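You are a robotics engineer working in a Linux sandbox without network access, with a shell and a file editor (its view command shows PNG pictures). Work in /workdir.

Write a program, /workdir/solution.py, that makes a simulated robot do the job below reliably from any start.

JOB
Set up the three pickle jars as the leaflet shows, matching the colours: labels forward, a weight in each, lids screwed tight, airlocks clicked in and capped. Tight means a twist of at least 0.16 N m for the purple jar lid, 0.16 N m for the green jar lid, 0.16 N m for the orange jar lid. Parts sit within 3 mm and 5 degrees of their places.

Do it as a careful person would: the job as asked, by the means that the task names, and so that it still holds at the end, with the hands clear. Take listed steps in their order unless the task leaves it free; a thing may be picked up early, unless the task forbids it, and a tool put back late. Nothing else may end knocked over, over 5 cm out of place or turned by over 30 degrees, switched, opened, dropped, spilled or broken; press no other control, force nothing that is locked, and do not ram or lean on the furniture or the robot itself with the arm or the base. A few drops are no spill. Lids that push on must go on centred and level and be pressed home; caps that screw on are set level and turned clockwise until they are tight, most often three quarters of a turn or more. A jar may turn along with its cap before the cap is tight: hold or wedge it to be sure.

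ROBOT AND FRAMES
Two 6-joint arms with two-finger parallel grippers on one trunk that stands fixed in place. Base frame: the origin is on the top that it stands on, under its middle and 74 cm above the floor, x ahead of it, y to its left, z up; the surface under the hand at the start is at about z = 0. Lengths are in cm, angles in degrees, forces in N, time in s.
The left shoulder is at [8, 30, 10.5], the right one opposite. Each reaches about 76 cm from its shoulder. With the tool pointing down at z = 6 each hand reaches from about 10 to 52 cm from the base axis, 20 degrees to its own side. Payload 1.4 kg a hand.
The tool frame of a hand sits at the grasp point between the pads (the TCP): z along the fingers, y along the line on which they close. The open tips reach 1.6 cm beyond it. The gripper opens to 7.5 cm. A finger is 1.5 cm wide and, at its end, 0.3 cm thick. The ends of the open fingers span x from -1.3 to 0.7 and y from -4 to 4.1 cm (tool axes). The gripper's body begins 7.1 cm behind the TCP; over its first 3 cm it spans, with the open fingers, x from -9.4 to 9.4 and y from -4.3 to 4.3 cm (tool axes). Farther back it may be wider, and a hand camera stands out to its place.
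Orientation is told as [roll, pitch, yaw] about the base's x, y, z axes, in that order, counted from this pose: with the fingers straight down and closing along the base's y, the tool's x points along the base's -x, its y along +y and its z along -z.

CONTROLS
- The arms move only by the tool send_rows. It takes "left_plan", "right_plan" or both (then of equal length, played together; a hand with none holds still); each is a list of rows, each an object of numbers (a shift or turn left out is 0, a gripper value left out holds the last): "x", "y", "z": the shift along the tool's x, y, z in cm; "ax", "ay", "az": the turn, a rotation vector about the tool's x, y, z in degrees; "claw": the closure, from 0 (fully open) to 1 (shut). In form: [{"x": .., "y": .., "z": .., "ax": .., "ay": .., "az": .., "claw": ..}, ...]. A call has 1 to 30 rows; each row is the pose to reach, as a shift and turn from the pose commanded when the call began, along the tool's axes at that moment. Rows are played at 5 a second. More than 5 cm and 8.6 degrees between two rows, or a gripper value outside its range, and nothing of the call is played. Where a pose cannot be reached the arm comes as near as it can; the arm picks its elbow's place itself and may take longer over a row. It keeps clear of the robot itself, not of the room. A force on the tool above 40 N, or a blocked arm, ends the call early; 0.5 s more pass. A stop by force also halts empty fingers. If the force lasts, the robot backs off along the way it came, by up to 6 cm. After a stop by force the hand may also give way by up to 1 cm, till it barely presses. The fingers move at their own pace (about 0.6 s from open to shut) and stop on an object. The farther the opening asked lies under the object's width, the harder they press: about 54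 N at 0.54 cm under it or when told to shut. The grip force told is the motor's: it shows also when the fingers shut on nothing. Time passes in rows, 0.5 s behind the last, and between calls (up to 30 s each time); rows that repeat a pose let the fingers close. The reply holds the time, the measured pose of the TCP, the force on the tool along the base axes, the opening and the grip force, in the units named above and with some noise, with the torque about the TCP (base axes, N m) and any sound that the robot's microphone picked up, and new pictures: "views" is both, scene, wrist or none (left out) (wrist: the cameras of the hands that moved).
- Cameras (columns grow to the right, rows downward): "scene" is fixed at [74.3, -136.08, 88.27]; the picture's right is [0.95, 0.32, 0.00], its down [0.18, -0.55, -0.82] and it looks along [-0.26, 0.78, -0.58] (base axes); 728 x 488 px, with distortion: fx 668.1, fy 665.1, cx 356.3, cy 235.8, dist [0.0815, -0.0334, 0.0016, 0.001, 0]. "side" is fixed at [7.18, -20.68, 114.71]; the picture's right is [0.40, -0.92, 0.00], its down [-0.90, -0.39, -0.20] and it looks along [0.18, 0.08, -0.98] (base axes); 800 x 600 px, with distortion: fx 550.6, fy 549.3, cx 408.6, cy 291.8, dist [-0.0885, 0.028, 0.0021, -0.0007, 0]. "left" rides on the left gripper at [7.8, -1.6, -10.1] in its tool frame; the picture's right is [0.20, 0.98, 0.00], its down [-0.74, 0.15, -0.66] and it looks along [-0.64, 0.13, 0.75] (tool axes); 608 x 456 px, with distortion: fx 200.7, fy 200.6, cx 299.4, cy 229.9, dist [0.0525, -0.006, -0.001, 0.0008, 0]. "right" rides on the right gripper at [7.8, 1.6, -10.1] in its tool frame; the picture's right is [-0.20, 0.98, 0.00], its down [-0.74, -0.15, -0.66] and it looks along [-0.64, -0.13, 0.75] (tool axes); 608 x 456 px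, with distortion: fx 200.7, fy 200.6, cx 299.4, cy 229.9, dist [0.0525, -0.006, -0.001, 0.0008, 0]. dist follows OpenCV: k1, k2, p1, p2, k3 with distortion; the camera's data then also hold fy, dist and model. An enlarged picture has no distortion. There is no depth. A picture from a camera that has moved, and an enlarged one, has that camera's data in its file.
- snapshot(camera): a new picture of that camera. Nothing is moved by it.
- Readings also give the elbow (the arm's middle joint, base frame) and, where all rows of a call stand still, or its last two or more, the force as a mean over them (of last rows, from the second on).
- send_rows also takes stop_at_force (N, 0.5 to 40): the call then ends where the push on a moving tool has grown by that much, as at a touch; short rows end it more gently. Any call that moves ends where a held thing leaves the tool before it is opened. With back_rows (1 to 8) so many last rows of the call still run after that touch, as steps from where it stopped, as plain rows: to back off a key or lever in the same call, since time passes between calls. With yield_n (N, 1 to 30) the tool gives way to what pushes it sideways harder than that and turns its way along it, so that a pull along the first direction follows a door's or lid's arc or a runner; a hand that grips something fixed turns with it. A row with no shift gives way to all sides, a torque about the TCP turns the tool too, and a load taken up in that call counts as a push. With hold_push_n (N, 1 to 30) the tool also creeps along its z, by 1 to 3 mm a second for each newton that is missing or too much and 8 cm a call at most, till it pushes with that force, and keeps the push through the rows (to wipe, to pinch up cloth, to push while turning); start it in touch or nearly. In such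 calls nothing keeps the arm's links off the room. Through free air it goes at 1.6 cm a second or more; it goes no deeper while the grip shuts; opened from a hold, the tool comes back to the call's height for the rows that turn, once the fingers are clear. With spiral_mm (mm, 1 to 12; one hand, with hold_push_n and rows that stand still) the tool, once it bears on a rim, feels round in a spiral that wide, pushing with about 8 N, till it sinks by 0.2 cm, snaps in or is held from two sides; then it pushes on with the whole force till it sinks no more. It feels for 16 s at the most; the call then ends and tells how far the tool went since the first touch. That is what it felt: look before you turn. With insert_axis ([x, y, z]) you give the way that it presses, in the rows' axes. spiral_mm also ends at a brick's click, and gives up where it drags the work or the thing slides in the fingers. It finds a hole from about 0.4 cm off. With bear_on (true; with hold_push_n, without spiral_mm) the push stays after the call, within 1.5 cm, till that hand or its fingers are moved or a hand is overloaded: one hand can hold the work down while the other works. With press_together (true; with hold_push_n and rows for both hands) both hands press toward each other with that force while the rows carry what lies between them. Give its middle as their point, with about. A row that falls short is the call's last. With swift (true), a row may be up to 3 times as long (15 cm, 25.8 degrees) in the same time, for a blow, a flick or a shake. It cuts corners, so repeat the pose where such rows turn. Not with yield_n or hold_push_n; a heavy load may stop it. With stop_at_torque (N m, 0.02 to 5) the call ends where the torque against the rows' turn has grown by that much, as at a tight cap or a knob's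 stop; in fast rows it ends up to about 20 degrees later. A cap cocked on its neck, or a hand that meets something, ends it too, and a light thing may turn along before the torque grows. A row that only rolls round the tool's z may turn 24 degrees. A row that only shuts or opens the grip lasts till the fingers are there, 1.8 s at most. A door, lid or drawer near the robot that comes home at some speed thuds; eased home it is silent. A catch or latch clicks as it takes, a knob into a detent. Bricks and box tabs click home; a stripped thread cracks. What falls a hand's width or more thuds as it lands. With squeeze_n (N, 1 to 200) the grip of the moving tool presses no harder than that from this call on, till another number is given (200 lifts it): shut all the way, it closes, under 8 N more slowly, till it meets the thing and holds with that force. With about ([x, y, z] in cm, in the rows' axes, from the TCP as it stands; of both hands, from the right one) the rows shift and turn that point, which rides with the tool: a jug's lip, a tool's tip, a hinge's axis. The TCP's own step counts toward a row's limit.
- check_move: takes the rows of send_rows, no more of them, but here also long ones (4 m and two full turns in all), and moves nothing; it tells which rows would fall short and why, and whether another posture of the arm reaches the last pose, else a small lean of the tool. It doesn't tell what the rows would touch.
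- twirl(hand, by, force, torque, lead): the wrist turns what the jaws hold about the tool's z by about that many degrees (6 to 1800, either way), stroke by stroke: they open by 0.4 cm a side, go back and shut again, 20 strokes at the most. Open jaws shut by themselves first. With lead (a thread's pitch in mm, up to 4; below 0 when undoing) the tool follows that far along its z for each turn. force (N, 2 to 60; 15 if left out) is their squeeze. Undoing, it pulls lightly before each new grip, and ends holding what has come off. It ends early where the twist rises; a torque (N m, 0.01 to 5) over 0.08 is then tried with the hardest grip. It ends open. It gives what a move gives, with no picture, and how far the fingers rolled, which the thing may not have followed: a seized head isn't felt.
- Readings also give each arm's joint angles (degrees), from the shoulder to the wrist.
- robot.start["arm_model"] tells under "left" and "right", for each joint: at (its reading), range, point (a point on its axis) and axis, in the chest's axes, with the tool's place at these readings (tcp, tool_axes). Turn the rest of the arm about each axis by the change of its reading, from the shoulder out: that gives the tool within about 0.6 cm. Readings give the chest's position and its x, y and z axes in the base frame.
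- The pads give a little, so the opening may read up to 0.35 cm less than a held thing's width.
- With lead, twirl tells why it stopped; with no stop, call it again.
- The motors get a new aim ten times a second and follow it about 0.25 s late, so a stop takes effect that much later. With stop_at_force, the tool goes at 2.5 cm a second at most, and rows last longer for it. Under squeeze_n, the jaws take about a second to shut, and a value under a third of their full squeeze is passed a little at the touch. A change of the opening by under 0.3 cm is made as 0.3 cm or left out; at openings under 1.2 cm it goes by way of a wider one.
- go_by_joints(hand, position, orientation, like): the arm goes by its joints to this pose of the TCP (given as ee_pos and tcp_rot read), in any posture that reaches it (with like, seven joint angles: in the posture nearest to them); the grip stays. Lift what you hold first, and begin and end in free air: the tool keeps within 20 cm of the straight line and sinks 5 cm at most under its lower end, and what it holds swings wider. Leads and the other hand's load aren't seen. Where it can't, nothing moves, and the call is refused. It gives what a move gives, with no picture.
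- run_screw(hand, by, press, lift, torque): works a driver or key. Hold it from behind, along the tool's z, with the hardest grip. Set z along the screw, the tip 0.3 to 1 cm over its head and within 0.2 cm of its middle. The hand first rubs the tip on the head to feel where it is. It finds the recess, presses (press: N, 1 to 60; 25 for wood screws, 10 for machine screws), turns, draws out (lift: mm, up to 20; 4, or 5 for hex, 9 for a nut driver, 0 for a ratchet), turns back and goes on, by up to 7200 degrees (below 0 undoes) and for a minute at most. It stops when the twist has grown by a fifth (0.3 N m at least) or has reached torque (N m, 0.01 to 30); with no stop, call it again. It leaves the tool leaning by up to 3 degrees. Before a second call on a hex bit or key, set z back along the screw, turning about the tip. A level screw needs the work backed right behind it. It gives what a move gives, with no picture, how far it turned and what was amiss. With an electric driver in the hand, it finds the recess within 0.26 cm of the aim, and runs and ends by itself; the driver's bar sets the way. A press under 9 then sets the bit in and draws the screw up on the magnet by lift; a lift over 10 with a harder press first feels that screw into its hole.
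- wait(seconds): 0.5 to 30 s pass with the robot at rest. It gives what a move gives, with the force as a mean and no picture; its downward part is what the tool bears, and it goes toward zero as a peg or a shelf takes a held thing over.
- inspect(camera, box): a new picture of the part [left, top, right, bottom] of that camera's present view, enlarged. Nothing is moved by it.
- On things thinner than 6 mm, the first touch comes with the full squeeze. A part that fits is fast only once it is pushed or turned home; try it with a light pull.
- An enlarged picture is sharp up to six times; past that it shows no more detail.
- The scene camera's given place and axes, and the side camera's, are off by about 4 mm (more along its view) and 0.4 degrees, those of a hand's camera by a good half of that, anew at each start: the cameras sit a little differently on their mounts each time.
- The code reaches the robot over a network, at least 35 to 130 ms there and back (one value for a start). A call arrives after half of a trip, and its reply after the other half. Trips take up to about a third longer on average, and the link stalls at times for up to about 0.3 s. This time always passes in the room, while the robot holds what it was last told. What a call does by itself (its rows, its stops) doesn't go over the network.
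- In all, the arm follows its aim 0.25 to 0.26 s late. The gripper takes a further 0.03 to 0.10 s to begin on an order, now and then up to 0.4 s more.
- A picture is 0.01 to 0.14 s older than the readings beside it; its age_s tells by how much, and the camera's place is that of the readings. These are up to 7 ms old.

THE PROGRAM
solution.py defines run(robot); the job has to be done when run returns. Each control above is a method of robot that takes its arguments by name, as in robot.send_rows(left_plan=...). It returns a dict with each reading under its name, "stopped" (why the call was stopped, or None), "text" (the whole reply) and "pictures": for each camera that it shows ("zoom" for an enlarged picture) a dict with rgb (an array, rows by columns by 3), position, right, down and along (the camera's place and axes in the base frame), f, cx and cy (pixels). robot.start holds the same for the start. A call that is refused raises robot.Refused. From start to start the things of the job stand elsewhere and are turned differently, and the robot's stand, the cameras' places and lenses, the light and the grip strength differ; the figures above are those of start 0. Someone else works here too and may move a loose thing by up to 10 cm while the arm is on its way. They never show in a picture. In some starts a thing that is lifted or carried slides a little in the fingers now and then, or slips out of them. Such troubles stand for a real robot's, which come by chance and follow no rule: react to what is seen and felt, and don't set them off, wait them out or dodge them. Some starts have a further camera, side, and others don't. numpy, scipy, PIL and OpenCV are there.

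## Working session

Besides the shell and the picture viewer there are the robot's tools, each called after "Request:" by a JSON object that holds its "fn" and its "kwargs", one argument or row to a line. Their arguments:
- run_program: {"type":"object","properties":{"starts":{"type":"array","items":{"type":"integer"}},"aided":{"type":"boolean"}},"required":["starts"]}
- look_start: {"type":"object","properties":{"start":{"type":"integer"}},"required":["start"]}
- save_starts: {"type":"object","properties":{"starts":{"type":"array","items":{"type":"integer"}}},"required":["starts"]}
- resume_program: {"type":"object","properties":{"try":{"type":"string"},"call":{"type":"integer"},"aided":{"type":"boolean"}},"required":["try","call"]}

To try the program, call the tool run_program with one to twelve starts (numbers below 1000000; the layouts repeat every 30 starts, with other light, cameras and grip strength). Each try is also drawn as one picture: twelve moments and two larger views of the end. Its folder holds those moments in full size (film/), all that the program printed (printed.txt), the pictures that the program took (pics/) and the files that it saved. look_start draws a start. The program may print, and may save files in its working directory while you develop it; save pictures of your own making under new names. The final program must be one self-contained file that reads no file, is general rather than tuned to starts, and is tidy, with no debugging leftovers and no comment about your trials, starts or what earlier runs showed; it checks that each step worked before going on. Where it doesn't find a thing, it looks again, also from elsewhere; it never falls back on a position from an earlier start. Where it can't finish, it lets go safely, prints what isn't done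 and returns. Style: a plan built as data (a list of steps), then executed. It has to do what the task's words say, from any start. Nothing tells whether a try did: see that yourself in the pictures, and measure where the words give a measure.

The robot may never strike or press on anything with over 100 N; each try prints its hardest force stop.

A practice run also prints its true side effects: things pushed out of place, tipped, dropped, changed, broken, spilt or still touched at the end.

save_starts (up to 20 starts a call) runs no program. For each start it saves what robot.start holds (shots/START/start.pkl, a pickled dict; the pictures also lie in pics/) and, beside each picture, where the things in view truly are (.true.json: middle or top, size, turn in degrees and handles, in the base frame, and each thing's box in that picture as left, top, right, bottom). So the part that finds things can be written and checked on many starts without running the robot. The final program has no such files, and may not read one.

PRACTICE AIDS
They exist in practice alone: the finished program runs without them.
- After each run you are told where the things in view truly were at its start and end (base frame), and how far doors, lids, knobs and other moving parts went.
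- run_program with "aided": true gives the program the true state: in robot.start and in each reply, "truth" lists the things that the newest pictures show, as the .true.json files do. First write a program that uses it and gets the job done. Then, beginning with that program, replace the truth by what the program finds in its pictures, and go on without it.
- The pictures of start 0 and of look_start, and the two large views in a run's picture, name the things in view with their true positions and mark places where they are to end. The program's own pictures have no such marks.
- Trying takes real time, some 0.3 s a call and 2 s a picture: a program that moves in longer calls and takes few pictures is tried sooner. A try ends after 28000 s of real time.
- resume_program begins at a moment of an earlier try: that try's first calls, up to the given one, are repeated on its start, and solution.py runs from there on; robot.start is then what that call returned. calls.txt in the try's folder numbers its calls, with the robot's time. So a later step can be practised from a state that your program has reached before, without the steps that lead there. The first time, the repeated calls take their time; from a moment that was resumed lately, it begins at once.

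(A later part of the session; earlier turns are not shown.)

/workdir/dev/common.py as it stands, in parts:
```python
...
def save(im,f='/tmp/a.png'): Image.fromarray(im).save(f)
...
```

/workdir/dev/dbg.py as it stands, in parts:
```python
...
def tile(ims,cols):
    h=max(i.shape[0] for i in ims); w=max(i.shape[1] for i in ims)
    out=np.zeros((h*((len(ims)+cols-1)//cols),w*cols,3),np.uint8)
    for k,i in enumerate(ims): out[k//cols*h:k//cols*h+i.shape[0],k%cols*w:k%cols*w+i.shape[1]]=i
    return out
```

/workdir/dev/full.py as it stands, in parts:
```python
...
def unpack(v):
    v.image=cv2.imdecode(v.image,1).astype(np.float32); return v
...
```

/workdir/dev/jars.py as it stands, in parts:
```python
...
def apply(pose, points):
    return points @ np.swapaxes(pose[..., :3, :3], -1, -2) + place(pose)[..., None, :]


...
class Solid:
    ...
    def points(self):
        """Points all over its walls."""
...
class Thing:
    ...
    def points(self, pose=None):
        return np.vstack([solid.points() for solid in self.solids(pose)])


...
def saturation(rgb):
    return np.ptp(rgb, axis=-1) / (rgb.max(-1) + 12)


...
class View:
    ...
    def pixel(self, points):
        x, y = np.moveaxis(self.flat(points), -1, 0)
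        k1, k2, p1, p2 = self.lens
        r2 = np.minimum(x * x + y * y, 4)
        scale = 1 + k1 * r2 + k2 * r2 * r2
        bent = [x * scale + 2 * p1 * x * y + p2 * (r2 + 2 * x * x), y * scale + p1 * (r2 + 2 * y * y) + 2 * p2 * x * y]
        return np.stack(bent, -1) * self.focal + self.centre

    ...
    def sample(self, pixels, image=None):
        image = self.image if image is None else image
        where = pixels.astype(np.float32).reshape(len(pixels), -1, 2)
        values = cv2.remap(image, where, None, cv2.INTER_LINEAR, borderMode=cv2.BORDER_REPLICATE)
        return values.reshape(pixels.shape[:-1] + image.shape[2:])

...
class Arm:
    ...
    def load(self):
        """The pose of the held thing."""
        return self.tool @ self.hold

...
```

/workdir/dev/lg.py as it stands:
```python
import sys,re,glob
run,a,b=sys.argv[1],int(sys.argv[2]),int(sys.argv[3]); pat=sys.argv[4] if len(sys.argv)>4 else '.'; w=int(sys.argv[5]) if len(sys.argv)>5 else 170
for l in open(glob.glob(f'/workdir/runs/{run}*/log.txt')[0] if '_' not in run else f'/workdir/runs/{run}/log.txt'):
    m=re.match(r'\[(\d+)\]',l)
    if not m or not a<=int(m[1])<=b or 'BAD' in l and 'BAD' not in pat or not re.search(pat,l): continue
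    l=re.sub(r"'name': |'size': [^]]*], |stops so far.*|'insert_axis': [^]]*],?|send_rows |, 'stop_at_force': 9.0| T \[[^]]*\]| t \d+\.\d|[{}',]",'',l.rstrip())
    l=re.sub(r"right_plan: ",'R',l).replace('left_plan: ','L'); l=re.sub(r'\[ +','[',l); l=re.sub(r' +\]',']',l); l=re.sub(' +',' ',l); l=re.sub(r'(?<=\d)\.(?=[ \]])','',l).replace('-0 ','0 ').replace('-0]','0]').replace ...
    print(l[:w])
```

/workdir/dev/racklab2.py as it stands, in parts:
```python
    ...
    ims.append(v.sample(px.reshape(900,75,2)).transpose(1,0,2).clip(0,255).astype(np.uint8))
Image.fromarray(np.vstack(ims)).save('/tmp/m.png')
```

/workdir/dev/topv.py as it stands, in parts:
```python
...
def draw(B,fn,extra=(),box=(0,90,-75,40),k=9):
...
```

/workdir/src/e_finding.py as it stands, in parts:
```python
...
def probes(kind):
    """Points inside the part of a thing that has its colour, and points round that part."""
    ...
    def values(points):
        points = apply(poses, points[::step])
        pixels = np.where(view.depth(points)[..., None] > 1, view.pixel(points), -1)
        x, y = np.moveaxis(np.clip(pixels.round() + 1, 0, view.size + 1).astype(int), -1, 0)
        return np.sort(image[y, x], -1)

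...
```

```bash
cd /workdir/dev; python - <<'EOF'
import glob,re,collections,numpy as np
D=collections.defaultdict(list)
for f in sorted(glob.glob('/workdir/runs/0[34]*/log.txt')):
    for l in open(f):
        m=re.match(r'\[(\d+)\] SINK (.*?) (True|False) \[(.*)\]',l)
        if m: D[m[2].split()[-1]].append((float(m[4].split()[-1]),m[3][0],f.split('/')[3][1:].replace('start','')))
for k,v in D.items():
    v.sort(); z=np.array([x[0] for x in v]); print(k,len(v),np.percentile(z,[1,10,50,75]).round(2),'top:',[(a,b,c) for a,b,c in v if a>np.median(z)+0.13][:26])
EOF
python lg.py 040_start68 24 280 'identify.* ok |==|!!' 200 | awk 'NR%2==0' | cut -c1-190 | head -50
```

```text
jar 80 [-0.17 -0.14 -0.08 -0.04] top: [(0.06, 'T', '40_88'), (0.18, 'T', '40_83')]
weight 126 [-0.19 -0.13 -0.05  0.04] top: [(0.09, 'T', '31_9'), (0.09, 'T', '31_9'), (0.11, 'T', '31_0'), (0.12, 'T', '38_73'), (0.13, 'T', '31_25'), (0.13, 'T', '31_3'), (0.13, 'T', '36_70'), (0.15, 'T', '31_25'), (0.15, 'T', '39_70'), (0.16, 'T', '31_3'), (0.16, 'T', '35_8'), (0.17, 'T', '35_11'), (0.17, 'T', '40_66'), (0.18, 'T', '31_1'), (0.18, 'T', '38_73'), (0.19, 'T', '30_19'), (0.19, 'T', '31_0'), (0.22, 'T', '31_8'), (0.42, 'T', '36_77'), (0.44, 'T', '35_24'), (0.44, 'T', '35_24'), (0.47, 'T', '38_70')]
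lid 101 [-0.27 -0.18 -0.11  0.05] top: [(0.05, 'T', '35_19'), (0.05, 'T', '40_87'), (0.16, 'T', '38_83'), (0.17, 'T', '36_81'), (0.29, 'T', '40_68'), (0.29, 'T', '40_68'), (0.32, 'F', '40_87'), (0.36, 'F', '35_8'), (0.38, 'F', '35_8'), (0.4, 'F', '35_8'), (0.41, 'F', '35_12'), (0.43, 'F', '35_8'), (0.44, 'F', '31_0'), (0.44, 'F', '31_8'), (0.44, 'F', '35_8'), (0.45, 'F', '31_8'), (0.45, 'F', '35_8'), (0.46, 'F', '31_8'), (0.46, 'F', '31_8'), (0.46, 'F', '35_8'), (0.47, 'F', '31_8'), (0.47, 'F', '31_8'), (0.47, 'F', '35_8'), (0.48, 'F', '31_8'), (0.49, 'F', '31_8'), (0.49, 'F', '35_12')]
airlock 77 [0.08 0.16 0.26 0.29] top: [(0.67, 'F', '36_70'), (0.68, 'F', '36_70')]
cap 72 [-0.2  -0.09 -0.01  0.02] top: [(0.33, 'T', '38_86')]
[29] identify purple lid ok q 0.78 vis 1.00 [0.94 0.52 0.94 0] moved [0.6 -1 0 0 0 0] at [20.18 21.2 1.16] lean 0.0 err [-0.22 -0.3 -0.04] tilt 0 yaw -166.0 0 merit 0.41
[33] identify orange lid ok q 0.93 vis 1.00 [0.92 0.94 0.95 0] moved [-0.5 -0.4 0 0 0 0] at [20.31 4.2 1.18] lean 0.0 err [-0.09 -0.3 -0.02] tilt 0 yaw -136.0 0 merit 0.49
[37] identify green jar ok q 0.18 vis 0.49 [0.02 0.29 0.53 0 0 0 0] moved [0 -0.1 0 0 0 -1] at [19.2 -29.52 4.7] lean 0.0 err [-23.1 -13.72 0] tilt 0 yaw -152.0 14 merit -0.23
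[40] identify green airlock ok q 0.18 vis 1.00 [0 0 0 0 0 0.41] moved [-0.7 -0.1 0 -0.9 0.3 -0.2] at [30.13 -26.48 4.15] lean 0.9 err [8.73 3.12 2.65] tilt 90 yaw 76.0 68 merit -0.33
[42] identify green airlock ok q 0.14 vis 1.00 [0 0 0 0 0 0.33] moved [-0.8 0.8 0 2.6 1.1 0.3] at [29.96 -4.48 4.15] lean 2.8 err [8.56 25.12 2.65] tilt 90 yaw 76.0 -66 merit -0.35
[46] identify orange jar ok q 0.30 vis 1.00 [0.24 0.37 0.29 0 0 0 0] moved [-1.3 -0.5 0 0 0 0.2] at [30.31 -25.1 5.47] lean 0.0 err [11.11 -14.6 0.77] tilt 0 yaw 98.0 0 merit -0.06
[48] identify orange jar ok q 0.29 vis 1.00 [0.26 0.34 0.21 0 0 0 0] moved [-1.3 -0.4 0 0 0 0.4] at [30.17 -6.01 5.48] lean 0.0 err [10.97 4.49 0.78] tilt 0 yaw 98.0 0 merit -0.06
[51] identify purple airlock ok q 0.31 vis 1.00 [0.08 0.26 0.41 0.29 0.15 0.39] moved [-0.2 -0.8 -0.1 -1.3 4 -0.3] at [59.78 23.73 1.48] lean 85.9 err [43.58 66.53 -0.02] tilt 90 yaw 27.0 -1
[53] identify purple airlock ok q 0.17 vis 1.00 [0 0 0 0 0 0.38] moved [-0.6 -0.2 0 4.2 0.2 -1.5] at [30.21 -16.92 4.14] lean 4.2 err [14.01 25.88 2.64] tilt 90 yaw 27.0 -87 merit -0.34
[56] identify cap ok q 0.81 vis 0.70 [0.9 0.7 0] moved [-0.2 0.1 0 0 0 0] at [44.2 -33.29 0.81] lean 0.0 err [0.2 -0.09 0.01] tilt 0 yaw 145.0 0 merit 0.23
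[59] identify weight ok q 0.77 vis 1.00 [0.85 0.57] moved [-0.2 0 0 0 0 0] at [27.38 -51.79 1.21] lean 0.0 err [0.28 -0.19 0.01] tilt 0 yaw -3.0 0 merit 0.25
[61] identify cap ok q 0.11 vis 0.81 [0.1 0.14 0] moved [-0.7 -0.2 0 0 0 0] at [11.33 -24.03 0.8] lean 0.0 err [-3.07 4.47 0] tilt 0 yaw -170.0 0 merit -0.35
[63] identify weight ok q 0.33 vis 1.00 [0.36 0.25] moved [-0.5 -1.3 0 0 0 0] at [18.67 54.1 1.22] lean 0.0 err [-3.63 95.7 0.02] tilt 0 yaw -126.0 0 merit -0.13
[66] identify weight ok q 0.02 vis 1.00 [0.03 0] moved [-0.2 -0.1 0 0 0 0] at [31.8 -5.24 2.02] lean 0.0 err [9.5 36.36 0.82] tilt 0 yaw -126.0 0 merit -0.41
[69] identify cap ok q 0.28 vis 1.00 [0.33 0.22 0] moved [-1.2 -1.4 0 0 0 0] at [84.03 8.44 0.79] lean 0.0 err [40.03 41.64 -0.01] tilt 0 yaw 145.0 0 merit -0.23
[73] identify green airlock ok q 0.50 vis 1.00 [0.71 0.64 0.43 0.25 0.21 0.74] moved [-0.1 0 0.1 -13.1 0.7 0.7] at [21.57 -29.83 1.47] lean 89.4 err [0.17 -0.23 -0.03] tilt 90 yaw 76.0 77 me
[75] identify green airlock ok q 0.50 vis 1.00 [0.68 0.66 0.44 0.26 0.17 0.75] moved [0 0.1 0 16.6 0.5 0.1] at [21.57 -29.83 1.47] lean 89.4 err [0.17 -0.23 -0.03] tilt 90 yaw 76.0 77 merit 
[77] identify green airlock ok q 0.17 vis 1.00 [0 0 0 0 0 0.44] moved [0.3 1.5 0 0.3 2 0.6] at [33.75 -12.39 4.14] lean 2.1 err [12.35 17.21 2.64] tilt 90 yaw 76.0 -8 merit -0.34
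[80] identify orange airlock ok q 0.53 vis 1.00 [0.68 0.49 0.45 0.58 0.15 0.75] moved [-0.1 -0.1 -1 -2.9 1 1] at [28.56 -32.34 1.48] lean 89.0 err [0.16 -0.14 -0.02] tilt 90 yaw 162.0 162 me
[82] identify orange jar ok q 0.27 vis 1.00 [0.29 0.29 0.02 0 0 0.03 0] moved [0.7 -1 0 0 0 0.7] at [32.38 -25.69 5.51] lean 0.0 err [13.18 -15.19 0.81] tilt 0 yaw 98.0 1 merit -0.05
[84] identify orange jar ok q 0.35 vis 1.00 [0.3 0.3 0.25 0 0 0.14 0] moved [0.3 0.2 0 0 0 -13.3] at [32.21 -5.41 5.52] lean 0.0 err [13.01 5.09 0.82] tilt 0 yaw 98.0 2 merit -0.00
[87] identify purple jar ok q 0.49 vis 1.00 [0.33 0.54 0.9 0 0 0 0] moved [0.3 0.6 0 0 0 -5.6] at [56.69 22.4 4.66] lean 0.0 err [-0.21 0.2 -0.04] tilt 0 yaw 83.0 -6 merit 0.08
[89] identify purple airlock ok q 0.17 vis 1.00 [0 0 0 0 0 0.45] moved [0.3 1.4 0 0 2 0.3] at [33.74 -12.4 4.14] lean 2.0 err [17.54 30.4 2.64] tilt 90 yaw 27.0 0 merit -0.33
[92] identify cap ok q 0.23 vis 0.47 [0.21 0.27 0] moved [-0.1 0.7 0 0 0 0] at [16.28 -68.26 0.79] lean 0.0 err [-10.12 -5.56 -0.01] tilt 0 yaw -124.0 0 merit -0.23
[95] identify cap ok q 0.86 vis 0.93 [0.8 0.94 0] moved [0.1 1 0 0 0 0] at [14.54 -28.77 0.78] lean 0.0 err [0.14 -0.27 -0.02] tilt 0 yaw -170.0 0 merit 0.42
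[101] identify weight ok q 0.13 vis 1.00 [0.16 0.05] moved [-0.2 0.7 0 0 0 0] at [31.87 -14.91 2.02] lean 0.0 err [9.57 26.69 0.82] tilt 0 yaw -126.0 0 merit -0.33
[104] identify green airlock ok q 0.05 vis 1.00 [0 0 0.02 0 0 0.12] moved [0.1 0.3 -0.2 -0.3 0.2 -0.1] at [36.37 -35.46 1.59] lean 89.8 err [14.97 -5.86 0.09] tilt 90 yaw 76.0 120 merit -0.3
[106] identify green airlock ok q 0.04 vis 1.00 [0 0.22 0.01 0 0 0.08] moved [0 0.2 -0.1 -0.6 -0.4 0.1] at [34.19 -54.04 1.5] lean 90.4 err [12.79 -24.44 0] tilt 90 yaw 76.0 164 merit -0.39
[109] identify orange airlock ok q 0.53 vis 0.53 [0.46 0.52 0.49 0 0.38 0.78] moved [0.4 -0.5 -0.5 -2.6 -0.4 -0.2] at [28.04 -32.69 1.9] lean 90.4 err [-0.36 -0.49 0.4] tilt 90 yaw 162.0 162
[116] identify purple jar ok q 0.43 vis 1.00 [0.17 0.63 0.61 0 0 0 0] moved [0.3 -0.6 0.4 0 0 5.8] at [57.35 22.58 5.15] lean 0.0 err [0.45 0.38 0.45] tilt 0 yaw 83.0 81 merit -0.03
[122] identify orange airlock ok q 0.50 vis 1.00 [0.5 0.41 0.42 0.31 0.21 0.78] moved [-0.2 -0.3 -0.6 -2.8 0.8 0.5] at [28.3 -32.63 1.37] lean 89.2 err [-0.1 -0.43 -0.13] tilt 90 yaw 162.0 1
[128] identify purple jar ok q 0.44 vis 1.00 [0.28 0.5 0.77 0 0 0 0] moved [0.5 -0.2 -0.1 -0.1 0 4.5] at [56.67 22.2 4.61] lean 0.1 err [-0.23 0 -0.09] tilt 0 yaw 83.0 79 merit 0.03
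[131] identify purple airlock ok q 0.24 vis 0.68 [0 0 0 0 0 0.61] moved [-0.9 0.2 0 6.9 2.3 -1.5] at [30.04 -14.08 4.12] lean 7.3 err [13.84 28.72 2.62] tilt 90 yaw 27.0 -73 merit -0.30
[134] identify purple jar ok q 0.49 vis 1.00 [0.33 0.54 0.9 0 0 0 0] moved [-0.1 0.6 0 0 0 -5.6] at [56.69 22.41 4.66] lean 0.0 err [-0.21 0.21 -0.04] tilt 0 yaw 83.0 -6 merit 0.08
[136] identify purple airlock ok q 0.17 vis 1.00 [0 0 0 0 0 0.43] moved [0 1.6 0 2.1 1.9 0.4] at [33.51 -12.36 4.14] lean 2.8 err [17.31 30.44 2.64] tilt 90 yaw 27.0 -48 merit -0.34
[139] identify purple jar ok q 0.36 vis 1.00 [0.1 0.53 0.63 0 0 0 0] moved [0.3 0.4 -0.1 0 0 5.5] at [55.83 20.62 4.6] lean 0.0 err [-1.07 -1.58 -0.1] tilt 0 yaw 83.0 65 merit -0.10
[145] identify purple jar ok q 0.42 vis 1.00 [0.24 0.51 0.79 0 0 0 0] moved [0.5 -0.1 -0.1 -0.1 0 2] at [56.64 22.2 4.63] lean 0.1 err [-0.26 0 -0.07] tilt 0 yaw 83.0 77 merit -0.00
[147] identify purple airlock ok q 0.17 vis 1.00 [0 0 0 0 0 0.38] moved [-0.8 -1.7 0 -1 0.8 -0.1] at [30.13 -26.74 4.15] lean 1.2 err [13.93 16.06 2.65] tilt 90 yaw 27.0 52 merit -0.34
[152] identify purple airlock ok q 0.16 vis 1.00 [0 0 0 0 0 0.42] moved [0 -0.5 0 1.4 2.6 -0.9] at [33.58 -24.39 4.15] lean 2.9 err [17.38 18.41 2.65] tilt 90 yaw 27.0 -29 merit -0.34
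[154] identify purple airlock ok q 0.17 vis 1.00 [0 0 0 0 0 0.44] moved [-0.2 -0.5 0 0.7 4.5 -1.8] at [30.75 -6.99 4.14] lean 4.5 err [14.55 35.81 2.64] tilt 90 yaw 27.0 -9 merit -0.33
[157] identify purple jar ok q 0.47 vis 1.00 [0.38 0.5 0.6 0 0 0 0] moved [1.4 -1.6 0 0 0 2] at [56.75 21.95 4.68] lean 0.0 err [-0.15 -0.25 -0.02] tilt 0 yaw 83.0 77 merit 0.09
[161] identify purple airlock ok q 0.32 vis 1.00 [0.08 0.28 0.41 0.31 0.14 0.41] moved [-0.3 -0.8 -0.1 -1.3 4.4 -0.4] at [59.78 23.72 1.48] lean 85.6 err [43.58 66.52 -0.02] tilt 90 yaw 27.0
[163] identify purple airlock ok q 0.17 vis 1.00 [0 0 0 0 0 0.39] moved [-0.5 -0.2 0 4.2 -0.1 -1.4] at [30.21 -16.92 4.14] lean 4.2 err [14.01 25.88 2.64] tilt 90 yaw 27.0 -92 merit -0.33
[166] identify purple jar ok q 0.48 vis 1.00 [0.33 0.54 0.9 0 0 0 0] moved [0.6 0.3 0 0 0 9.3] at [56.69 22.41 4.66] lean 0.0 err [-0.21 0.21 -0.04] tilt 0 yaw 83.0 84 merit 0.08
[168] identify purple airlock ok q 0.17 vis 1.00 [0 0 0 0 0 0.46] moved [0 1.5 0 0.8 2 0.9] at [33.52 -12.37 4.14] lean 2.1 err [17.32 30.43 2.64] tilt 90 yaw 27.0 -22 merit -0.33
[173] identify purple jar ok q 0.33 vis 1.00 [0.11 0.28 0 0 0 0.18 0.24] moved [0.5 0.2 0 0 0 1.8] at [59.57 24.73 4.7] lean 0.0 err [2.67 2.53 0] tilt 0 yaw 83.0 77 merit -0.11
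[175] identify purple airlock ok q 0.17 vis 1.00 [0 0 0 0 0 0.39] moved [-0.7 -1.4 0 -0.9 0.1 -0.5] at [30.13 -26.48 4.15] lean 0.9 err [13.93 16.32 2.65] tilt 90 yaw 27.0 82 merit -0.33
[177] identify purple airlock ok q 0.16 vis 1.00 [0 0 0 0 0 0.37] moved [-0.3 -0.1 0 9 2 -0.6] at [31.79 -7.04 4.11] lean 9.2 err [15.59 35.76 2.61] tilt 90 yaw 27.0 -78 merit -0.34
[180] identify purple airlock ok q 0.15 vis 1.00 [0 0 0 0 0 0.39] moved [-1.3 -0.2 0 2.4 1.6 -0.2] at [30.93 -26.74 4.15] lean 2.9 err [14.73 16.06 2.65] tilt 90 yaw 27.0 -57 merit -0.35
[182] identify purple airlock ok q 0.18 vis 0.85 [0 0 0 0 0 0.44] moved [-1.5 -1.8 0 0.2 4.4 -1.1] at [30.76 -7 4.15] lean 4.4 err [14.56 35.8 2.65] tilt 90 yaw 27.0 -3 merit -0.33
```

```bash
cd /workdir/dev; python - <<'EOF'
import re
for run,hi in (('040_start68',280),('040_start88',375)):
    print(run)
    for l in open(f'/workdir/runs/{run}/log.txt'):
        m=re.match(r'\[(\d+)\]\s+identify (.*?) ok q (\S+) vis (\S+) .* at (\[.*?\]) .*err \[(.*?)\].*merit (\S+)',l)
        if m and int(m[1])<hi:
            e=[float(x) for x in m[6].split()]
            if abs(e[0])+abs(e[1])<2.5 or float(m[7])>0: print('  ',m[1],m[2],'q',m[3],'vis',m[4],m[5],'FALSE' if abs(e[0])+abs(e[1])>2.5 else '',m[7])
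EOF
python lg.py 040_start88 372 560 '==|!!|~|BAD|  m (cap|stand)' 190 | head -60
```

```text
040_start68
   29 purple lid q 0.78 vis 1.00 [20.18 21.2   1.16]  0.41
   31 green lid q 0.94 vis 1.00 [53.17  9.62  1.2 ]  0.49
   33 orange lid q 0.93 vis 1.00 [20.31  4.2   1.18]  0.49
   35 purple airlock q 0.67 vis 0.55 [ 16.44 -43.04   1.47]  0.15
   38 green jar q 0.58 vis 1.00 [ 42.33 -15.81   4.56]  0.17
   45 orange jar q 0.60 vis 1.00 [ 19.2  -10.7    4.44]  0.23
   47 orange jar q 0.34 vis 1.00 [ 30.87 -15.55   5.54] FALSE 0.03
   56 cap q 0.81 vis 0.70 [ 44.2  -33.29   0.81]  0.23
   58 cap q 0.81 vis 1.00 [ 26.7  -62.86   0.82]  0.25
   59 weight q 0.77 vis 1.00 [ 27.38 -51.79   1.21]  0.25
   62 weight q 0.80 vis 1.00 [ 18.93 -50.81   1.21]  0.31
   73 green airlock q 0.50 vis 1.00 [ 21.57 -29.83   1.47]  0.05
   75 green airlock q 0.50 vis 1.00 [ 21.57 -29.83   1.47]  0.05
   80 orange airlock q 0.53 vis 1.00 [ 28.56 -32.34   1.48]  0.07
   81 orange airlock q 0.52 vis 1.00 [ 28.56 -32.34   1.48]  0.05
   86 purple jar q 0.49 vis 1.00 [56.69 22.39  4.63]  0.08
   87 purple jar q 0.49 vis 1.00 [56.69 22.4   4.66]  0.08
   95 cap q 0.86 vis 0.93 [ 14.54 -28.77   0.78]  0.42
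   108 orange airlock q 0.54 vis 0.53 [ 28.07 -32.7    1.84]  0.04
   109 orange airlock q 0.53 vis 0.53 [ 28.04 -32.69   1.9 ]  0.03
   112 weight q 0.74 vis 0.71 [ 22.28 -42.16   1.16]  0.16
   116 purple jar q 0.43 vis 1.00 [57.35 22.58  5.15]  -0.03
   119 purple jar q 0.46 vis 1.00 [57.49 23.02  4.93]  -0.01
   122 orange airlock q 0.50 vis 1.00 [ 28.3  -32.63   1.37]  0.04
   124 green airlock q 0.63 vis 1.00 [ 21.29 -29.88   1.45]  0.36
   128 purple jar q 0.44 vis 1.00 [56.67 22.2   4.61]  0.03
   134 purple jar q 0.49 vis 1.00 [56.69 22.41  4.66]  0.08
   141 purple jar q 0.47 vis 1.00 [57.67 22.47  4.99]  -0.02
   145 purple jar q 0.42 vis 1.00 [56.64 22.2   4.63]  -0.00
   151 purple jar q 0.50 vis 1.00 [56.69 22.42  4.68]  0.08
   156 purple jar q 0.51 vis 1.00 [57.58 22.73  4.46]  0.08
   157 purple jar q 0.47 vis 1.00 [56.75 21.95  4.68]  0.09
   166 purple jar q 0.48 vis 1.00 [56.69 22.41  4.66]  0.08
   179 purple jar q 0.50 vis 1.00 [56.68 22.41  4.66]  0.09
   186 purple jar q 0.31 vis 1.00 [56.19 22.02  4.69]  -0.11
   192 purple jar q 0.48 vis 1.00 [56.68 22.41  4.66]  0.07
   205 purple jar q 0.49 vis 1.00 [56.68 22.4   4.65]  0.08
   212 purple jar q 0.37 vis 0.67 [56.85 21.96  4.68]  -0.07
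   213 purple jar q 0.44 vis 0.67 [56.84 21.88  4.72]  0.00
   239 purple jar q 0.47 vis 1.00 [57.72 23.36  4.63]  0.05
   242 purple jar q 0.40 vis 1.00 [57.41 22.96  4.53]  -0.09
   243 purple jar q 0.44 vis 1.00 [57.33 22.97  4.53]  -0.05
   248 purple jar q 0.48 vis 1.00 [57.73 22.71  4.94]  -0.00
   250 purple jar q 0.42 vis 1.00 [57.5  22.83  4.94]  -0.01
   276 purple jar q 0.55 vis 0.95 [56.87 21.97  4.37]  0.14
040_start88
   25 purple lid q 0.75 vis 1.00 [26.5  23.61  1.1 ]  0.36
   27 green lid q 0.75 vis 1.00 [16.52 -3.27  1.15]  0.39
   29 orange jar q 0.65 vis 1.00 [ 16.49 -17.52   4.66]  0.24
   36 purple jar q 0.56 vis 0.99 [31.54  6.58  4.56]  0.15
   37 purple airlock q 0.57 vis 1.00 [ 63.47 -18.66   1.51]  0.09
   43 green jar q 0.65 vis 0.88 [37.7   1.11  4.63]  0.24
   49 orange airlock q 0.60 vis 1.00 [ 45.56 -10.     1.49]  0.33
   51 cap q 0.82 vis 1.00 [ 56.55 -12.24   0.78]  0.29
   53 cap q 0.78 vis 1.00 [ 52.58 -17.89   0.77]  0.35
   57 weight q 0.78 vis 0.68 [ 38.08 -27.81   1.2 ]  0.29
   69 orange jar q 0.40 vis 0.94 [ 43.32 -24.98   3.51] FALSE 0.03
   71 purple airlock q 0.43 vis 1.00 [ 62.19 -19.32   1.46]  -0.02
   72 purple airlock q 0.44 vis 1.00 [ 62.2  -19.31   1.46]  -0.01
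   73 purple airlock q 0.43 vis 1.00 [ 62.19 -19.32   1.46]  -0.02
   80 cap q 0.77 vis 1.00 [ 54.97 -50.58   0.71]  0.25
   81 weight q 0.82 vis 1.00 [ 34.89 -39.6    0.93]  0.38
   82 weight q 0.77 vis 1.00 [ 45.53 -41.61   0.87]  0.36
   84 purple airlock q 0.46 vis 1.00 [ 63.43 -18.8    1.35]  -0.01
   86 purple airlock q 0.45 vis 1.00 [ 63.59 -19.02   1.34]  -0.01
   89 purple airlock q 0.51 vis 1.00 [ 63.33 -18.57   1.49]  -0.03
   93 orange lid q 0.66 vis 1.00 [ 28.02 -23.49   1.23]  0.35
   101 green airlock q 0.54 vis 1.00 [ 78.55 -43.43   1.5 ]  0.29
   103 purple airlock q 0.26 vis 1.00 [ 63.68 -18.93   1.48]  -0.13
   113 purple airlock q 0.25 vis 1.00 [ 64.19 -18.55   1.5 ]  -0.12
   119 purple airlock q 0.57 vis 1.00 [ 63.46 -18.66   1.51]  0.09
   125 purple airlock q 0.22 vis 1.00 [ 62.92 -19.37   1.44]  -0.28
   126 purple airlock q 0.43 vis 1.00 [ 62.41 -19.35   1.44]  -0.01
   129 purple airlock q 0.56 vis 1.00 [ 63.47 -18.66   1.51]  0.09
   131 purple airlock q 0.55 vis 0.94 [ 63.49 -18.66   1.49]  0.08
   136 purple airlock q 0.23 vis 1.00 [ 62.99 -19.34   1.45]  -0.25
   137 purple airlock q 0.21 vis 1.00 [ 62.99 -19.33   1.45]  -0.26
   140 purple airlock q 0.57 vis 1.00 [ 63.47 -18.66   1.51]  0.09
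   146 purple airlock q 0.23 vis 1.00 [ 62.99 -19.32   1.45]  -0.25
   147 purple airlock q 0.21 vis 1.00 [ 62.89 -19.32   1.44]  -0.28
   150 purple airlock q 0.57 vis 1.00 [ 63.47 -18.66   1.5 ]  0.09
   156 purple airlock q 0.22 vis 1.00 [ 63.   -19.3    1.45]  -0.25
   157 purple airlock q 0.43 vis 1.00 [ 62.33 -19.3    1.47]  -0.01
   160 purple airlock q 0.47 vis 0.76 [ 63.19 -18.88   1.38]  0.02
   161 purple airlock q 0.48 vis 0.82 [ 63.2  -18.88   1.39]  0.03
   164 purple airlock q 0.50 vis 1.00 [ 63.6  -18.64   1.51]  0.00
   165 purple airlock q 0.50 vis 1.00 [ 63.57 -18.64   1.54]  0.00
   173 purple lid q 0.69 vis 0.79 [26.41 24.42  1.58]  0.37
   174 purple lid q 0.69 vis 0.78 [26.41 24.43  1.57]  0.37
   180 purple airlock q 0.24 vis 1.00 [ 62.56 -19.12   1.65]  -0.13
   183 purple airlock q 0.24 vis 1.00 [ 64.15 -18.76   1.18]  -0.25
   195 purple airlock q 0.27 vis 1.00 [ 63.74 -18.28   1.55]  -0.11
   197 purple airlock q 0.28 vis 1.00 [ 63.67 -18.29   1.59]  -0.09
   252 purple airlock q 0.24 vis 1.00 [ 64.16 -18.95   1.29]  -0.25
   263 purple airlock q 0.52 vis 0.51 [ 64.37 -19.13   1.5 ]  -0.10
   264 purple airlock q 0.51 vis 0.51 [ 64.36 -19.13   1.5 ]  -0.11
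   270 purple airlock q 0.30 vis 1.00 [ 64.55 -19.15   1.22]  -0.20
   271 purple airlock q 0.31 vis 1.00 [ 64.57 -19.15   1.2 ]  -0.19
   278 purple airlock q 0.57 vis 1.00 [ 63.47 -18.66   1.51]  0.09
   279 purple airlock q 0.56 vis 0.94 [ 63.49 -18.66   1.49]  0.09
   280 purple airlock q 0.57 vis 0.98 [ 63.47 -18.67   1.51]  0.09
   286 purple airlock q 0.21 vis 1.00 [ 63.09 -19.62   1.48]  -0.20
   291 purple airlock q 0.46 vis 1.00 [ 63.57 -19.1    1.42]  -0.01
   293 purple airlock q 0.45 vis 1.00 [ 63.65 -18.98   1.34]  -0.00
   296 purple airlock q 0.51 vis 1.00 [ 63.43 -19.08   1.43]  -0.04
   307 purple airlock q 0.27 vis 1.00 [ 63.96 -19.25   1.45]  -0.19
   318 purple airlock q 0.25 vis 1.00 [ 64.25 -18.93   1.49]  -0.13
   323 purple airlock q 0.56 vis 1.00 [ 63.47 -18.66   1.5 ]  0.08
   330 purple airlock q 0.21 vis 1.00 [ 63.07 -19.57   1.45]  -0.27
   333 purple airlock q 0.57 vis 1.00 [ 63.47 -18.66   1.51]  0.09
   339 purple airlock q 0.51 vis 0.91 [ 62.49 -17.83   1.4 ]  -0.05
   340 purple airlock q 0.50 vis 0.92 [ 62.48 -17.81   1.41]  -0.04
   342 purple airlock q 0.22 vis 1.00 [ 63.14 -19.56   1.43]  -0.27
   345 purple airlock q 0.57 vis 1.00 [ 63.46 -18.66   1.51]  0.09
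   351 purple airlock q 0.53 vis 1.00 [ 63.5  -18.57   1.5 ]  -0.06
   352 purple airlock q 0.52 vis 1.00 [ 63.51 -18.58   1.5 ]  -0.06
   355 purple airlock q 0.21 vis 1.00 [ 63.12 -19.56   1.45]  -0.26
   359 purple airlock q 0.57 vis 1.00 [ 63.46 -18.66   1.51]  0.09
   366 purple airlock q 0.22 vis 1.00 [ 63.1  -19.55   1.45]  -0.27
   370 purple airlock q 0.52 vis 0.83 [ 63.32 -19.08   1.36]  0.13
[373] == lay_out
[375] == get_at green airlock@[78.55 -43.43 1.5] arr(444 4 4) arr(444 1)
[375] == drag green airlock@[78.55 -43.43 1.5] Drag(right cost 39.5 gain [-0.83 -1.49 0] tilt 56)
[385] ~ green airlock [78.2 -43.9 1.5] -> [76.9 -44.7 1.5] yaw -29.0 -126.0 tilt 90
[386] == get_at green airlock@[77.24 -44.82 1.5] arr(444 4 4) arr(444 1)
[386] == drag green airlock@[77.24 -44.82 1.5] Drag(right cost 30.9 gain [-1.05 -1.34 0] tilt 73)
[395] ~ green airlock [76.9 -44.7 1.5] -> [74.8 -44.7 1.5] yaw -126.0 -128.0 tilt 90
[396] == get_at green airlock@[74.99 -44.55 1.5] arr(444 4 4) arr(444 1)
[396] == drag green airlock@[74.99 -44.55 1.5] Drag(right cost 12.1 gain [-1.04 -1.34 0] tilt 62)
[405] ~ green airlock [74.8 -44.7 1.5] -> [73.3 -44.5 1.5] yaw -128.0 -128.0 tilt 90
[406] == get_at green airlock@[73.44 -44.43 1.5] arr(444 4 4) arr(444 1)
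[406] == drag green airlock@[73.44 -44.43 1.5] Drag(right cost 5.8 gain [-3.23 0.69 0] tilt 56)
[415] ~ green airlock [73.3 -44.5 1.5] -> [70.8 -43.7 1.5] yaw -128.0 -136.0 tilt 90
[415] ~ airlock stand [65.8 -33.9 0.9] -> [64.9 -32.9 0.9] yaw -45.0 -48.0 tilt 0
[416] == get_at green airlock@[70.96 -43.56 1.5] arr(444 4 4) arr(444 1)
[416] == drag green airlock@[70.96 -43.56 1.5] Drag(right cost 5.5 gain [-3.06 1.23 0] tilt 50)
[425] ~ green airlock [70.8 -43.7 1.5] -> [68.5 -42.4 1.5] yaw -136.0 -148.0 tilt 90
[425] ~ airlock stand [64.9 -32.9 0.9] -> [63.7 -31.1 0.9] yaw -48.0 -51.0 tilt 0
[426] == get_at green airlock@[68.72 -42.39 1.5] arr(444 4 4) arr(444 1)
[426] == drag green airlock@[68.72 -42.39 1.5] Drag(right cost 5.9 gain [-2.82 1.71 0] tilt 50)
[435] ~ green airlock [68.5 -42.4 1.5] -> [66.6 -40.3 1.5] yaw -148.0 -159.0 tilt 90
[435] ~ airlock stand [63.7 -31.1 0.9] -> [63.7 -30.9 0.9] yaw -51.0 -49.0 tilt 0
[437] == get_at green airlock@[66.74 -40.33 1.5] arr(444 4 4) arr(444 1)
[437] == drag green airlock@[66.74 -40.33 1.5] Drag(right cost 7.0 gain [-1.59 -0.61 0] tilt 50)
[446] ~ green airlock [66.6 -40.3 1.5] -> [63.4 -40.0 1.5] yaw -159.0 21.0 tilt 90
[446] ~ airlock stand [63.7 -30.9 0.9] -> [63.8 -30.9 0.9] yaw -49.0 -49.0 tilt 0
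[448] == pick green airlock@[63.53 -39.99 1.5] Move(right cost 6.0 final to [22.32 9.1 1.48] tilts [42.2 41])
[463] == put_down right arr(1 4 4)
[473] ~ green airlock [24.3 12.3 4.1] -> [23.8 12.0 1.5] yaw 151.0 150.0 tilt 90
[473] == put_stand_back
[473] == put_in jar orange
[475] == lose cap@[56.55 -12.24 0.8]
[475] !! lose the cap is no longer where it was
[475] !! put_in the cap is no longer where it was
[475] == recover
[478] == search
[502] BAD stand [66.73 -34.31 0.9] airlock stand centre: [63.8 -30.9 0.9] yaw: -49.0 tilt: 0 foot_top_z: [0.0 1.8]
[502] == set_upright
[502] == put_in jar orange
[511] == pick orange jar@[16.88 -17.29 4.01] Move(right cost 7.2 via to [20 -12 0] tilts [9.91 10])
[521] == put_down right arr(1 4 4)
[529] ~ jar of carrots [19.6 -12.3 7.6] -> [19.8 -12.6 4.7] yaw 121.0 120.0 tilt 0
[535] == pick orange jar@[19.69 -11.78 4] Move(left cost 6.7 via to [12 8 0] tilts [20.12 20])
[547] == put_down left arr(1 4 4)
[555] ~ jar of carrots [11.7 8.1 7.8] -> [11.6 8.1 4.7] yaw 60.0 59.0 tilt 0
[556] == pick orange jar@[11.83 8.16 4] Move(right cost 3.3 final to [47.51 -23.28 3] tilts [20 20])
```

```bash
cd /workdir/dev; cat > showfit.py <<'EOF'
from full import *
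ims=[]
for a in sys.argv[1:]:
    v,th,start,ft,t=pickle.load(open('/workdir/runs/'+a.replace(':','/fits/')+'.pkl','rb')); unpack(v)
    inner=apply(ft.pose,probes(th.kind)[0]); c=v.sample(v.pixel(inner)[:,None])
    h=cv2.cvtColor(np.float32(c),cv2.COLOR_RGB2HSV)[...,0].ravel(); h=np.where(h<100,h+360,h)
    print(a,'q %.2f'%ft.quality,np.round(ft.by_piece,2),'hue',np.percentile(h,[10,50,90]).round(),'sat',np.percentile(saturation(c),[10,50,90]),'rgb',np.median(c.reshape(-1,3),0))
    px=v.pixel(th.points(ft.pose)); lo,hi=px.min(0),px.max(0); m=(lo+hi)/2; r=int((hi-lo).max()*0.7)
    for im in (v.image.clip(0,255).astype(np.uint8),dbg.draw(v,th,ft.pose,k=1)):
        im=np.pad(im,((r,r),(r,r),(0,0)))[int(m[1]):int(m[1])+2*r,int(m[0]):int(m[0])+2*r]; ims.append(cv2.resize(im,(260,260)))
Image.fromarray(dbg.tile(ims,6)).save('/tmp/m.png')
EOF
OMP_NUM_THREADS=1 python showfit.py 040_start88:{0037,0084,0103,0160,0263,0370}_identify_airlock 040_start68:{0086,0116,0239,0276}_identify_jar 040_start68:{0073,0080}_identify_airlock
```

```text
040_start88:0037_identify_airlock q 0.57 [0.82 0.78 0.45 0.43 0.26 0.8 ] hue [240. 300. 311.] sat [0.08 0.21 0.51] rgb [129.09 114.62 128.74]
040_start88:0084_identify_airlock q 0.46 [0.54 0.52 0.37 0.62 0.05 0.7 ] hue [236. 315. 362.] sat [0.07 0.11 0.43] rgb [131.31 112.94 122.87]
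040_start88:0103_identify_airlock q 0.26 [0.   0.18 0.32 0.56 0.06 0.32] hue [310. 321. 366.] sat [0.05 0.1  0.55] rgb [111.29 102.9  105.42]
040_start88:0160_identify_airlock q 0.47 [0.92 0.9  0.41 0.37 0.26 0.56] hue [282. 304. 357.] sat [0.05 0.19 0.47] rgb [136.83 107.12 132.  ]
040_start88:0263_identify_airlock q 0.52 [0.93 0.78 0.12 0.37 0.12 0.86] hue [221. 298. 309.] sat [0.04 0.18 0.42] rgb [55.27 52.44 57.7 ]
040_start88:0370_identify_airlock q 0.52 [0.92 0.94 0.58 0.39 0.33 0.55] hue [272. 303. 355.] sat [0.06 0.18 0.47] rgb [136.39 111.52 130.41]
040_start68:0086_identify_jar q 0.49 [0.32 0.58 0.89 0.   0.   0.   0.  ] hue [328. 337. 343.] sat [0.13 0.33 0.61] rgb [69.58 43.08 54.37]
040_start68:0116_identify_jar q 0.43 [0.17 0.63 0.61 0.   0.   0.   0.  ] hue [335. 348. 369.] sat [0.17 0.21 0.32] rgb [99.   64.45 75.16]
040_start68:0239_identify_jar q 0.47 [0.29 0.71 0.37 0.   0.   0.   0.  ] hue [335. 342. 359.] sat [0.19 0.27 0.33] rgb [124.99  88.5   96.24]
040_start68:0276_identify_jar q 0.55 [0.4  0.7  0.49 0.   0.   0.01 0.  ] hue [316. 324. 335.] sat [0.14 0.3  0.39] rgb [72.77 52.61 69.15]
040_start68:0073_identify_airlock q 0.50 [0.71 0.64 0.43 0.25 0.21 0.74] hue [124. 129. 193.] sat [0.09 0.32 0.45] rgb [113.16 167.87 118.93]
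040_start68:0080_identify_airlock q 0.53 [0.68 0.49 0.45 0.58 0.15 0.75] hue [377. 382. 391.] sat [0.33 0.72 0.81] rgb [162.04  92.63  41.78]
```

View /tmp/m.png

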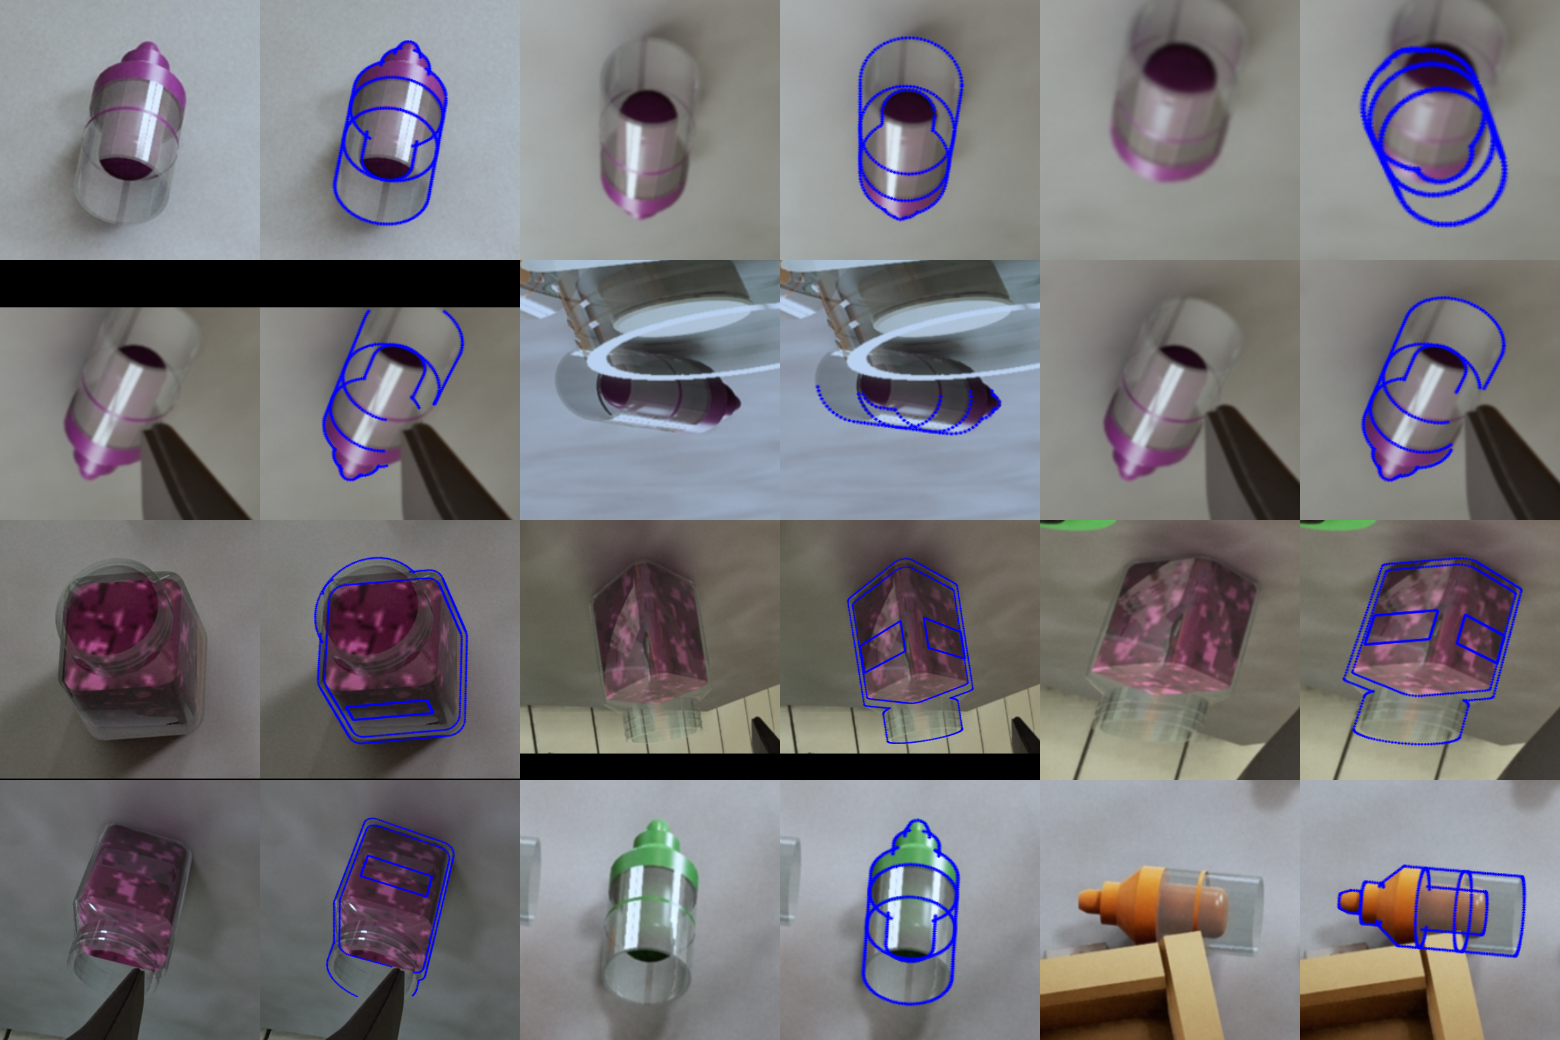

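```bash
cd /workdir/dev; cat > meritstat.py <<'EOF'
import re,glob,numpy as np,collections
np.set_printoptions(precision=2,suppress=True,linewidth=200)
D=collections.defaultdict(dict)
for f in sorted(glob.glob('/workdir/runs/0[234]*/log.txt')):
    run=f.split('/')[3]
    if run<'027': continue
    for l in open(f):
        m=re.match(r'\[(\d+)\]\s+identify (.*?) (ok|NO) q (\S+) vis (\S+) \[(.*?)\] moved .* at \[(.*?)\] lean (\S+) err \[(.*?)\] tilt (\S+) yaw (\S+) (\S+)',l)
        if not m: continue
        e=np.array(m[9].split(),float); bp=np.array(m[6].split(),float); q=float(m[4]); vis=float(m[5]); d=np.hypot(*e[:2])
        if vis<0.45: continue
        kind=m[2].split()[-1]
        lab=1 if d<1.6 else 0 if d>3.5 else None
        if kind=='airlock' and lab==1 and abs((float(m[11])-float(m[12])+180)%360-180)>40 and float(m[10])>60: lab=None
        if lab is not None: D[kind][(run,m[2],round(q,1),tuple(np.array(m[7].split(),float).round(0)))]=(lab,q,bp,run,m[1],m[2],vis)
def report(kind,name,fn):
    v=list(D[kind].values()); s=np.array([fn(x[1],x[2]) for x in v]); lab=np.array([x[0] for x in v])
    F=np.sort(s[lab==0])[::-1]; T=s[lab==1]
    print(f'{kind:8s}{name:28s} nT {len(T)} nF {len(F)} topF',F[:6],'T pct',np.percentile(T,[3,10,25,50]),'T<F[0] %.2f T<F[3] %.2f'%((T<F[0]).mean(),(T<F[3]).mean()))
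    return v,s,lab
for n,fn in {'cur':lambda q,b:(q+b[2])/2,'q':lambda q,b:q,'q+mean012':lambda q,b:(q+b[:3].mean())/2,'q+mean12':lambda q,b:(q+b[1:3].mean())/2,'q+max12':lambda q,b:(q+b[1:3].max())/2,'q+mean0123':lambda q,b:(q+b[:4].mean())/2}.items(): report('airlock',n,fn)
for n,fn in {'cur':lambda q,b:(q+b[0])/2,'q':lambda q,b:q,'q+mean01':lambda q,b:(q+b[:2].mean())/2,'q+max0,lab':lambda q,b:(q+max(b[0],b[3:].max()))/2,'q+mean012':lambda q,b:(q+b[:3].mean())/2,'2q+b0':lambda q,b:(2*q+b[0])/3}.items(): report('jar',n,fn)
for k,fn in (('airlock',lambda q,b:(q+b[:3].mean())/2),('jar',lambda q,b:(2*q+b[0])/3)):
    v,s,lab=report(k,'list',fn)
    for i in np.argsort(-s*(lab==0))[:8]: print('    F',v[i][3:],v[i][1],v[i][2],round(s[i],2))
EOF
python meritstat.py
```

```text
airlock cur                          nT 172 nF 1150 topF [0.6  0.58 0.58 0.56 0.53 0.53] T pct [0.35 0.44 0.54 0.65] T<F[0] 0.36 T<F[3] 0.30
airlock q                            nT 172 nF 1150 topF [0.59 0.53 0.51 0.51 0.51 0.49] T pct [0.4  0.49 0.53 0.57] T<F[0] 0.60 T<F[3] 0.13
airlock q+mean012                    nT 172 nF 1150 topF [0.54 0.54 0.52 0.52 0.51 0.5 ] T pct [0.26 0.53 0.6  0.64] T<F[0] 0.10 T<F[3] 0.09
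airlock q+mean12                     nT 172 nF 1150 topF [0.52 0.52 0.49 0.49 0.48 0.48] T pct [0.28 0.49 0.59 0.64] T<F[0] 0.12 T<F[3] 0.09
airlock q+max12                      nT 172 nF 1150 topF [0.67 0.63 0.61 0.6  0.59 0.58] T pct [0.36 0.54 0.66 0.7 ] T<F[0] 0.30 T<F[3] 0.13
airlock q+mean0123                   nT 172 nF 1150 topF [0.49 0.45 0.45 0.44 0.44 0.44] T pct [0.24 0.48 0.53 0.56] T<F[0] 0.13 T<F[3] 0.07
jar     cur                          nT 207 nF 608 topF [0.55 0.54 0.53 0.47 0.47 0.46] T pct [0.28 0.34 0.43 0.53] T<F[0] 0.54 T<F[3] 0.35
jar     q                            nT 207 nF 608 topF [0.58 0.56 0.52 0.52 0.51 0.5 ] T pct [0.38 0.44 0.52 0.61] T<F[0] 0.39 T<F[3] 0.23
jar     q+mean01                     nT 207 nF 608 topF [0.56 0.52 0.52 0.51 0.5  0.5 ] T pct [0.37 0.43 0.52 0.59] T<F[0] 0.39 T<F[3] 0.23
jar     q+max0,lab                   nT 207 nF 608 topF [0.55 0.54 0.53 0.47 0.47 0.46] T pct [0.28 0.34 0.43 0.54] T<F[0] 0.53 T<F[3] 0.34
jar     q+mean012                    nT 207 nF 608 topF [0.53 0.51 0.47 0.47 0.46 0.46] T pct [0.35 0.44 0.53 0.61] T<F[0] 0.23 T<F[3] 0.14
jar     2q+b0                        nT 207 nF 608 topF [0.55 0.53 0.52 0.49 0.48 0.47] T pct [0.3  0.37 0.46 0.56] T<F[0] 0.48 T<F[3] 0.31
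airlock list                         nT 172 nF 1150 topF [0.54 0.54 0.52 0.52 0.51 0.5 ] T pct [0.26 0.53 0.6  0.64] T<F[0] 0.10 T<F[3] 0.09
    F ('028_start0', '1441', 'orange airlock', 1.0) 0.46 [0.72 0.62 0.54 0.21 0.23 0.55] 0.54
    F ('028_start19', '305', 'orange airlock', 1.0) 0.39 [0.88 0.87 0.32 0.   0.25 0.5 ] 0.54
    F ('028_start19', '1586', 'orange airlock', 0.64) 0.4 [0.91 0.66 0.33 0.   0.21 0.55] 0.52
    F ('028_start0', '1511', 'orange airlock', 0.87) 0.33 [0.93 0.72 0.45 0.   0.11 0.42] 0.52
    F ('028_start19', '1587', 'orange airlock', 0.66) 0.4 [0.92 0.66 0.3  0.   0.23 0.57] 0.51
    F ('028_start0', '1668', 'orange airlock', 0.84) 0.32 [0.91 0.69 0.44 0.   0.09 0.41] 0.5
    F ('028_start0', '907', 'orange airlock', 0.91) 0.32 [0.93 0.63 0.43 0.   0.09 0.43] 0.49
    F ('028_start0', '1211', 'orange airlock', 0.82) 0.33 [0.91 0.64 0.41 0.   0.09 0.44] 0.49
jar     list                         nT 207 nF 608 topF [0.55 0.53 0.52 0.49 0.48 0.47] T pct [0.3  0.37 0.46 0.56] T<F[0] 0.48 T<F[3] 0.31
    F ('028_start19', '993', 'orange jar', 0.67) 0.56 [0.53 0.59 0.   0.   0.   0.   0.  ] 0.55
    F ('038_start70', '41', 'orange jar', 1.0) 0.52 [0.55 0.49 0.56 0.   0.   0.   0.  ] 0.53
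    F ('036_start70', '40', 'orange jar', 1.0) 0.51 [0.55 0.47 0.48 0.   0.   0.   0.  ] 0.52
    F ('035_start19', '44', 'orange jar', 1.0) 0.52 [0.42 0.61 0.22 0.   0.   0.   0.  ] 0.49
    F ('028_start19', '877', 'orange jar', 1.0) 0.5 [0.45 0.54 0.   0.   0.   0.   0.  ] 0.48
    F ('029_start19', '46', 'orange jar', 1.0) 0.5 [0.42 0.59 0.26 0.   0.   0.   0.  ] 0.47
    F ('028_start19', '1691', 'orange jar', 1.0) 0.5 [0.41 0.58 0.3  0.   0.   0.   0.  ] 0.47
    F ('028_start19', '1640', 'orange jar', 1.0) 0.48 [0.42 0.55 0.23 0.   0.   0.   0.  ] 0.46
```

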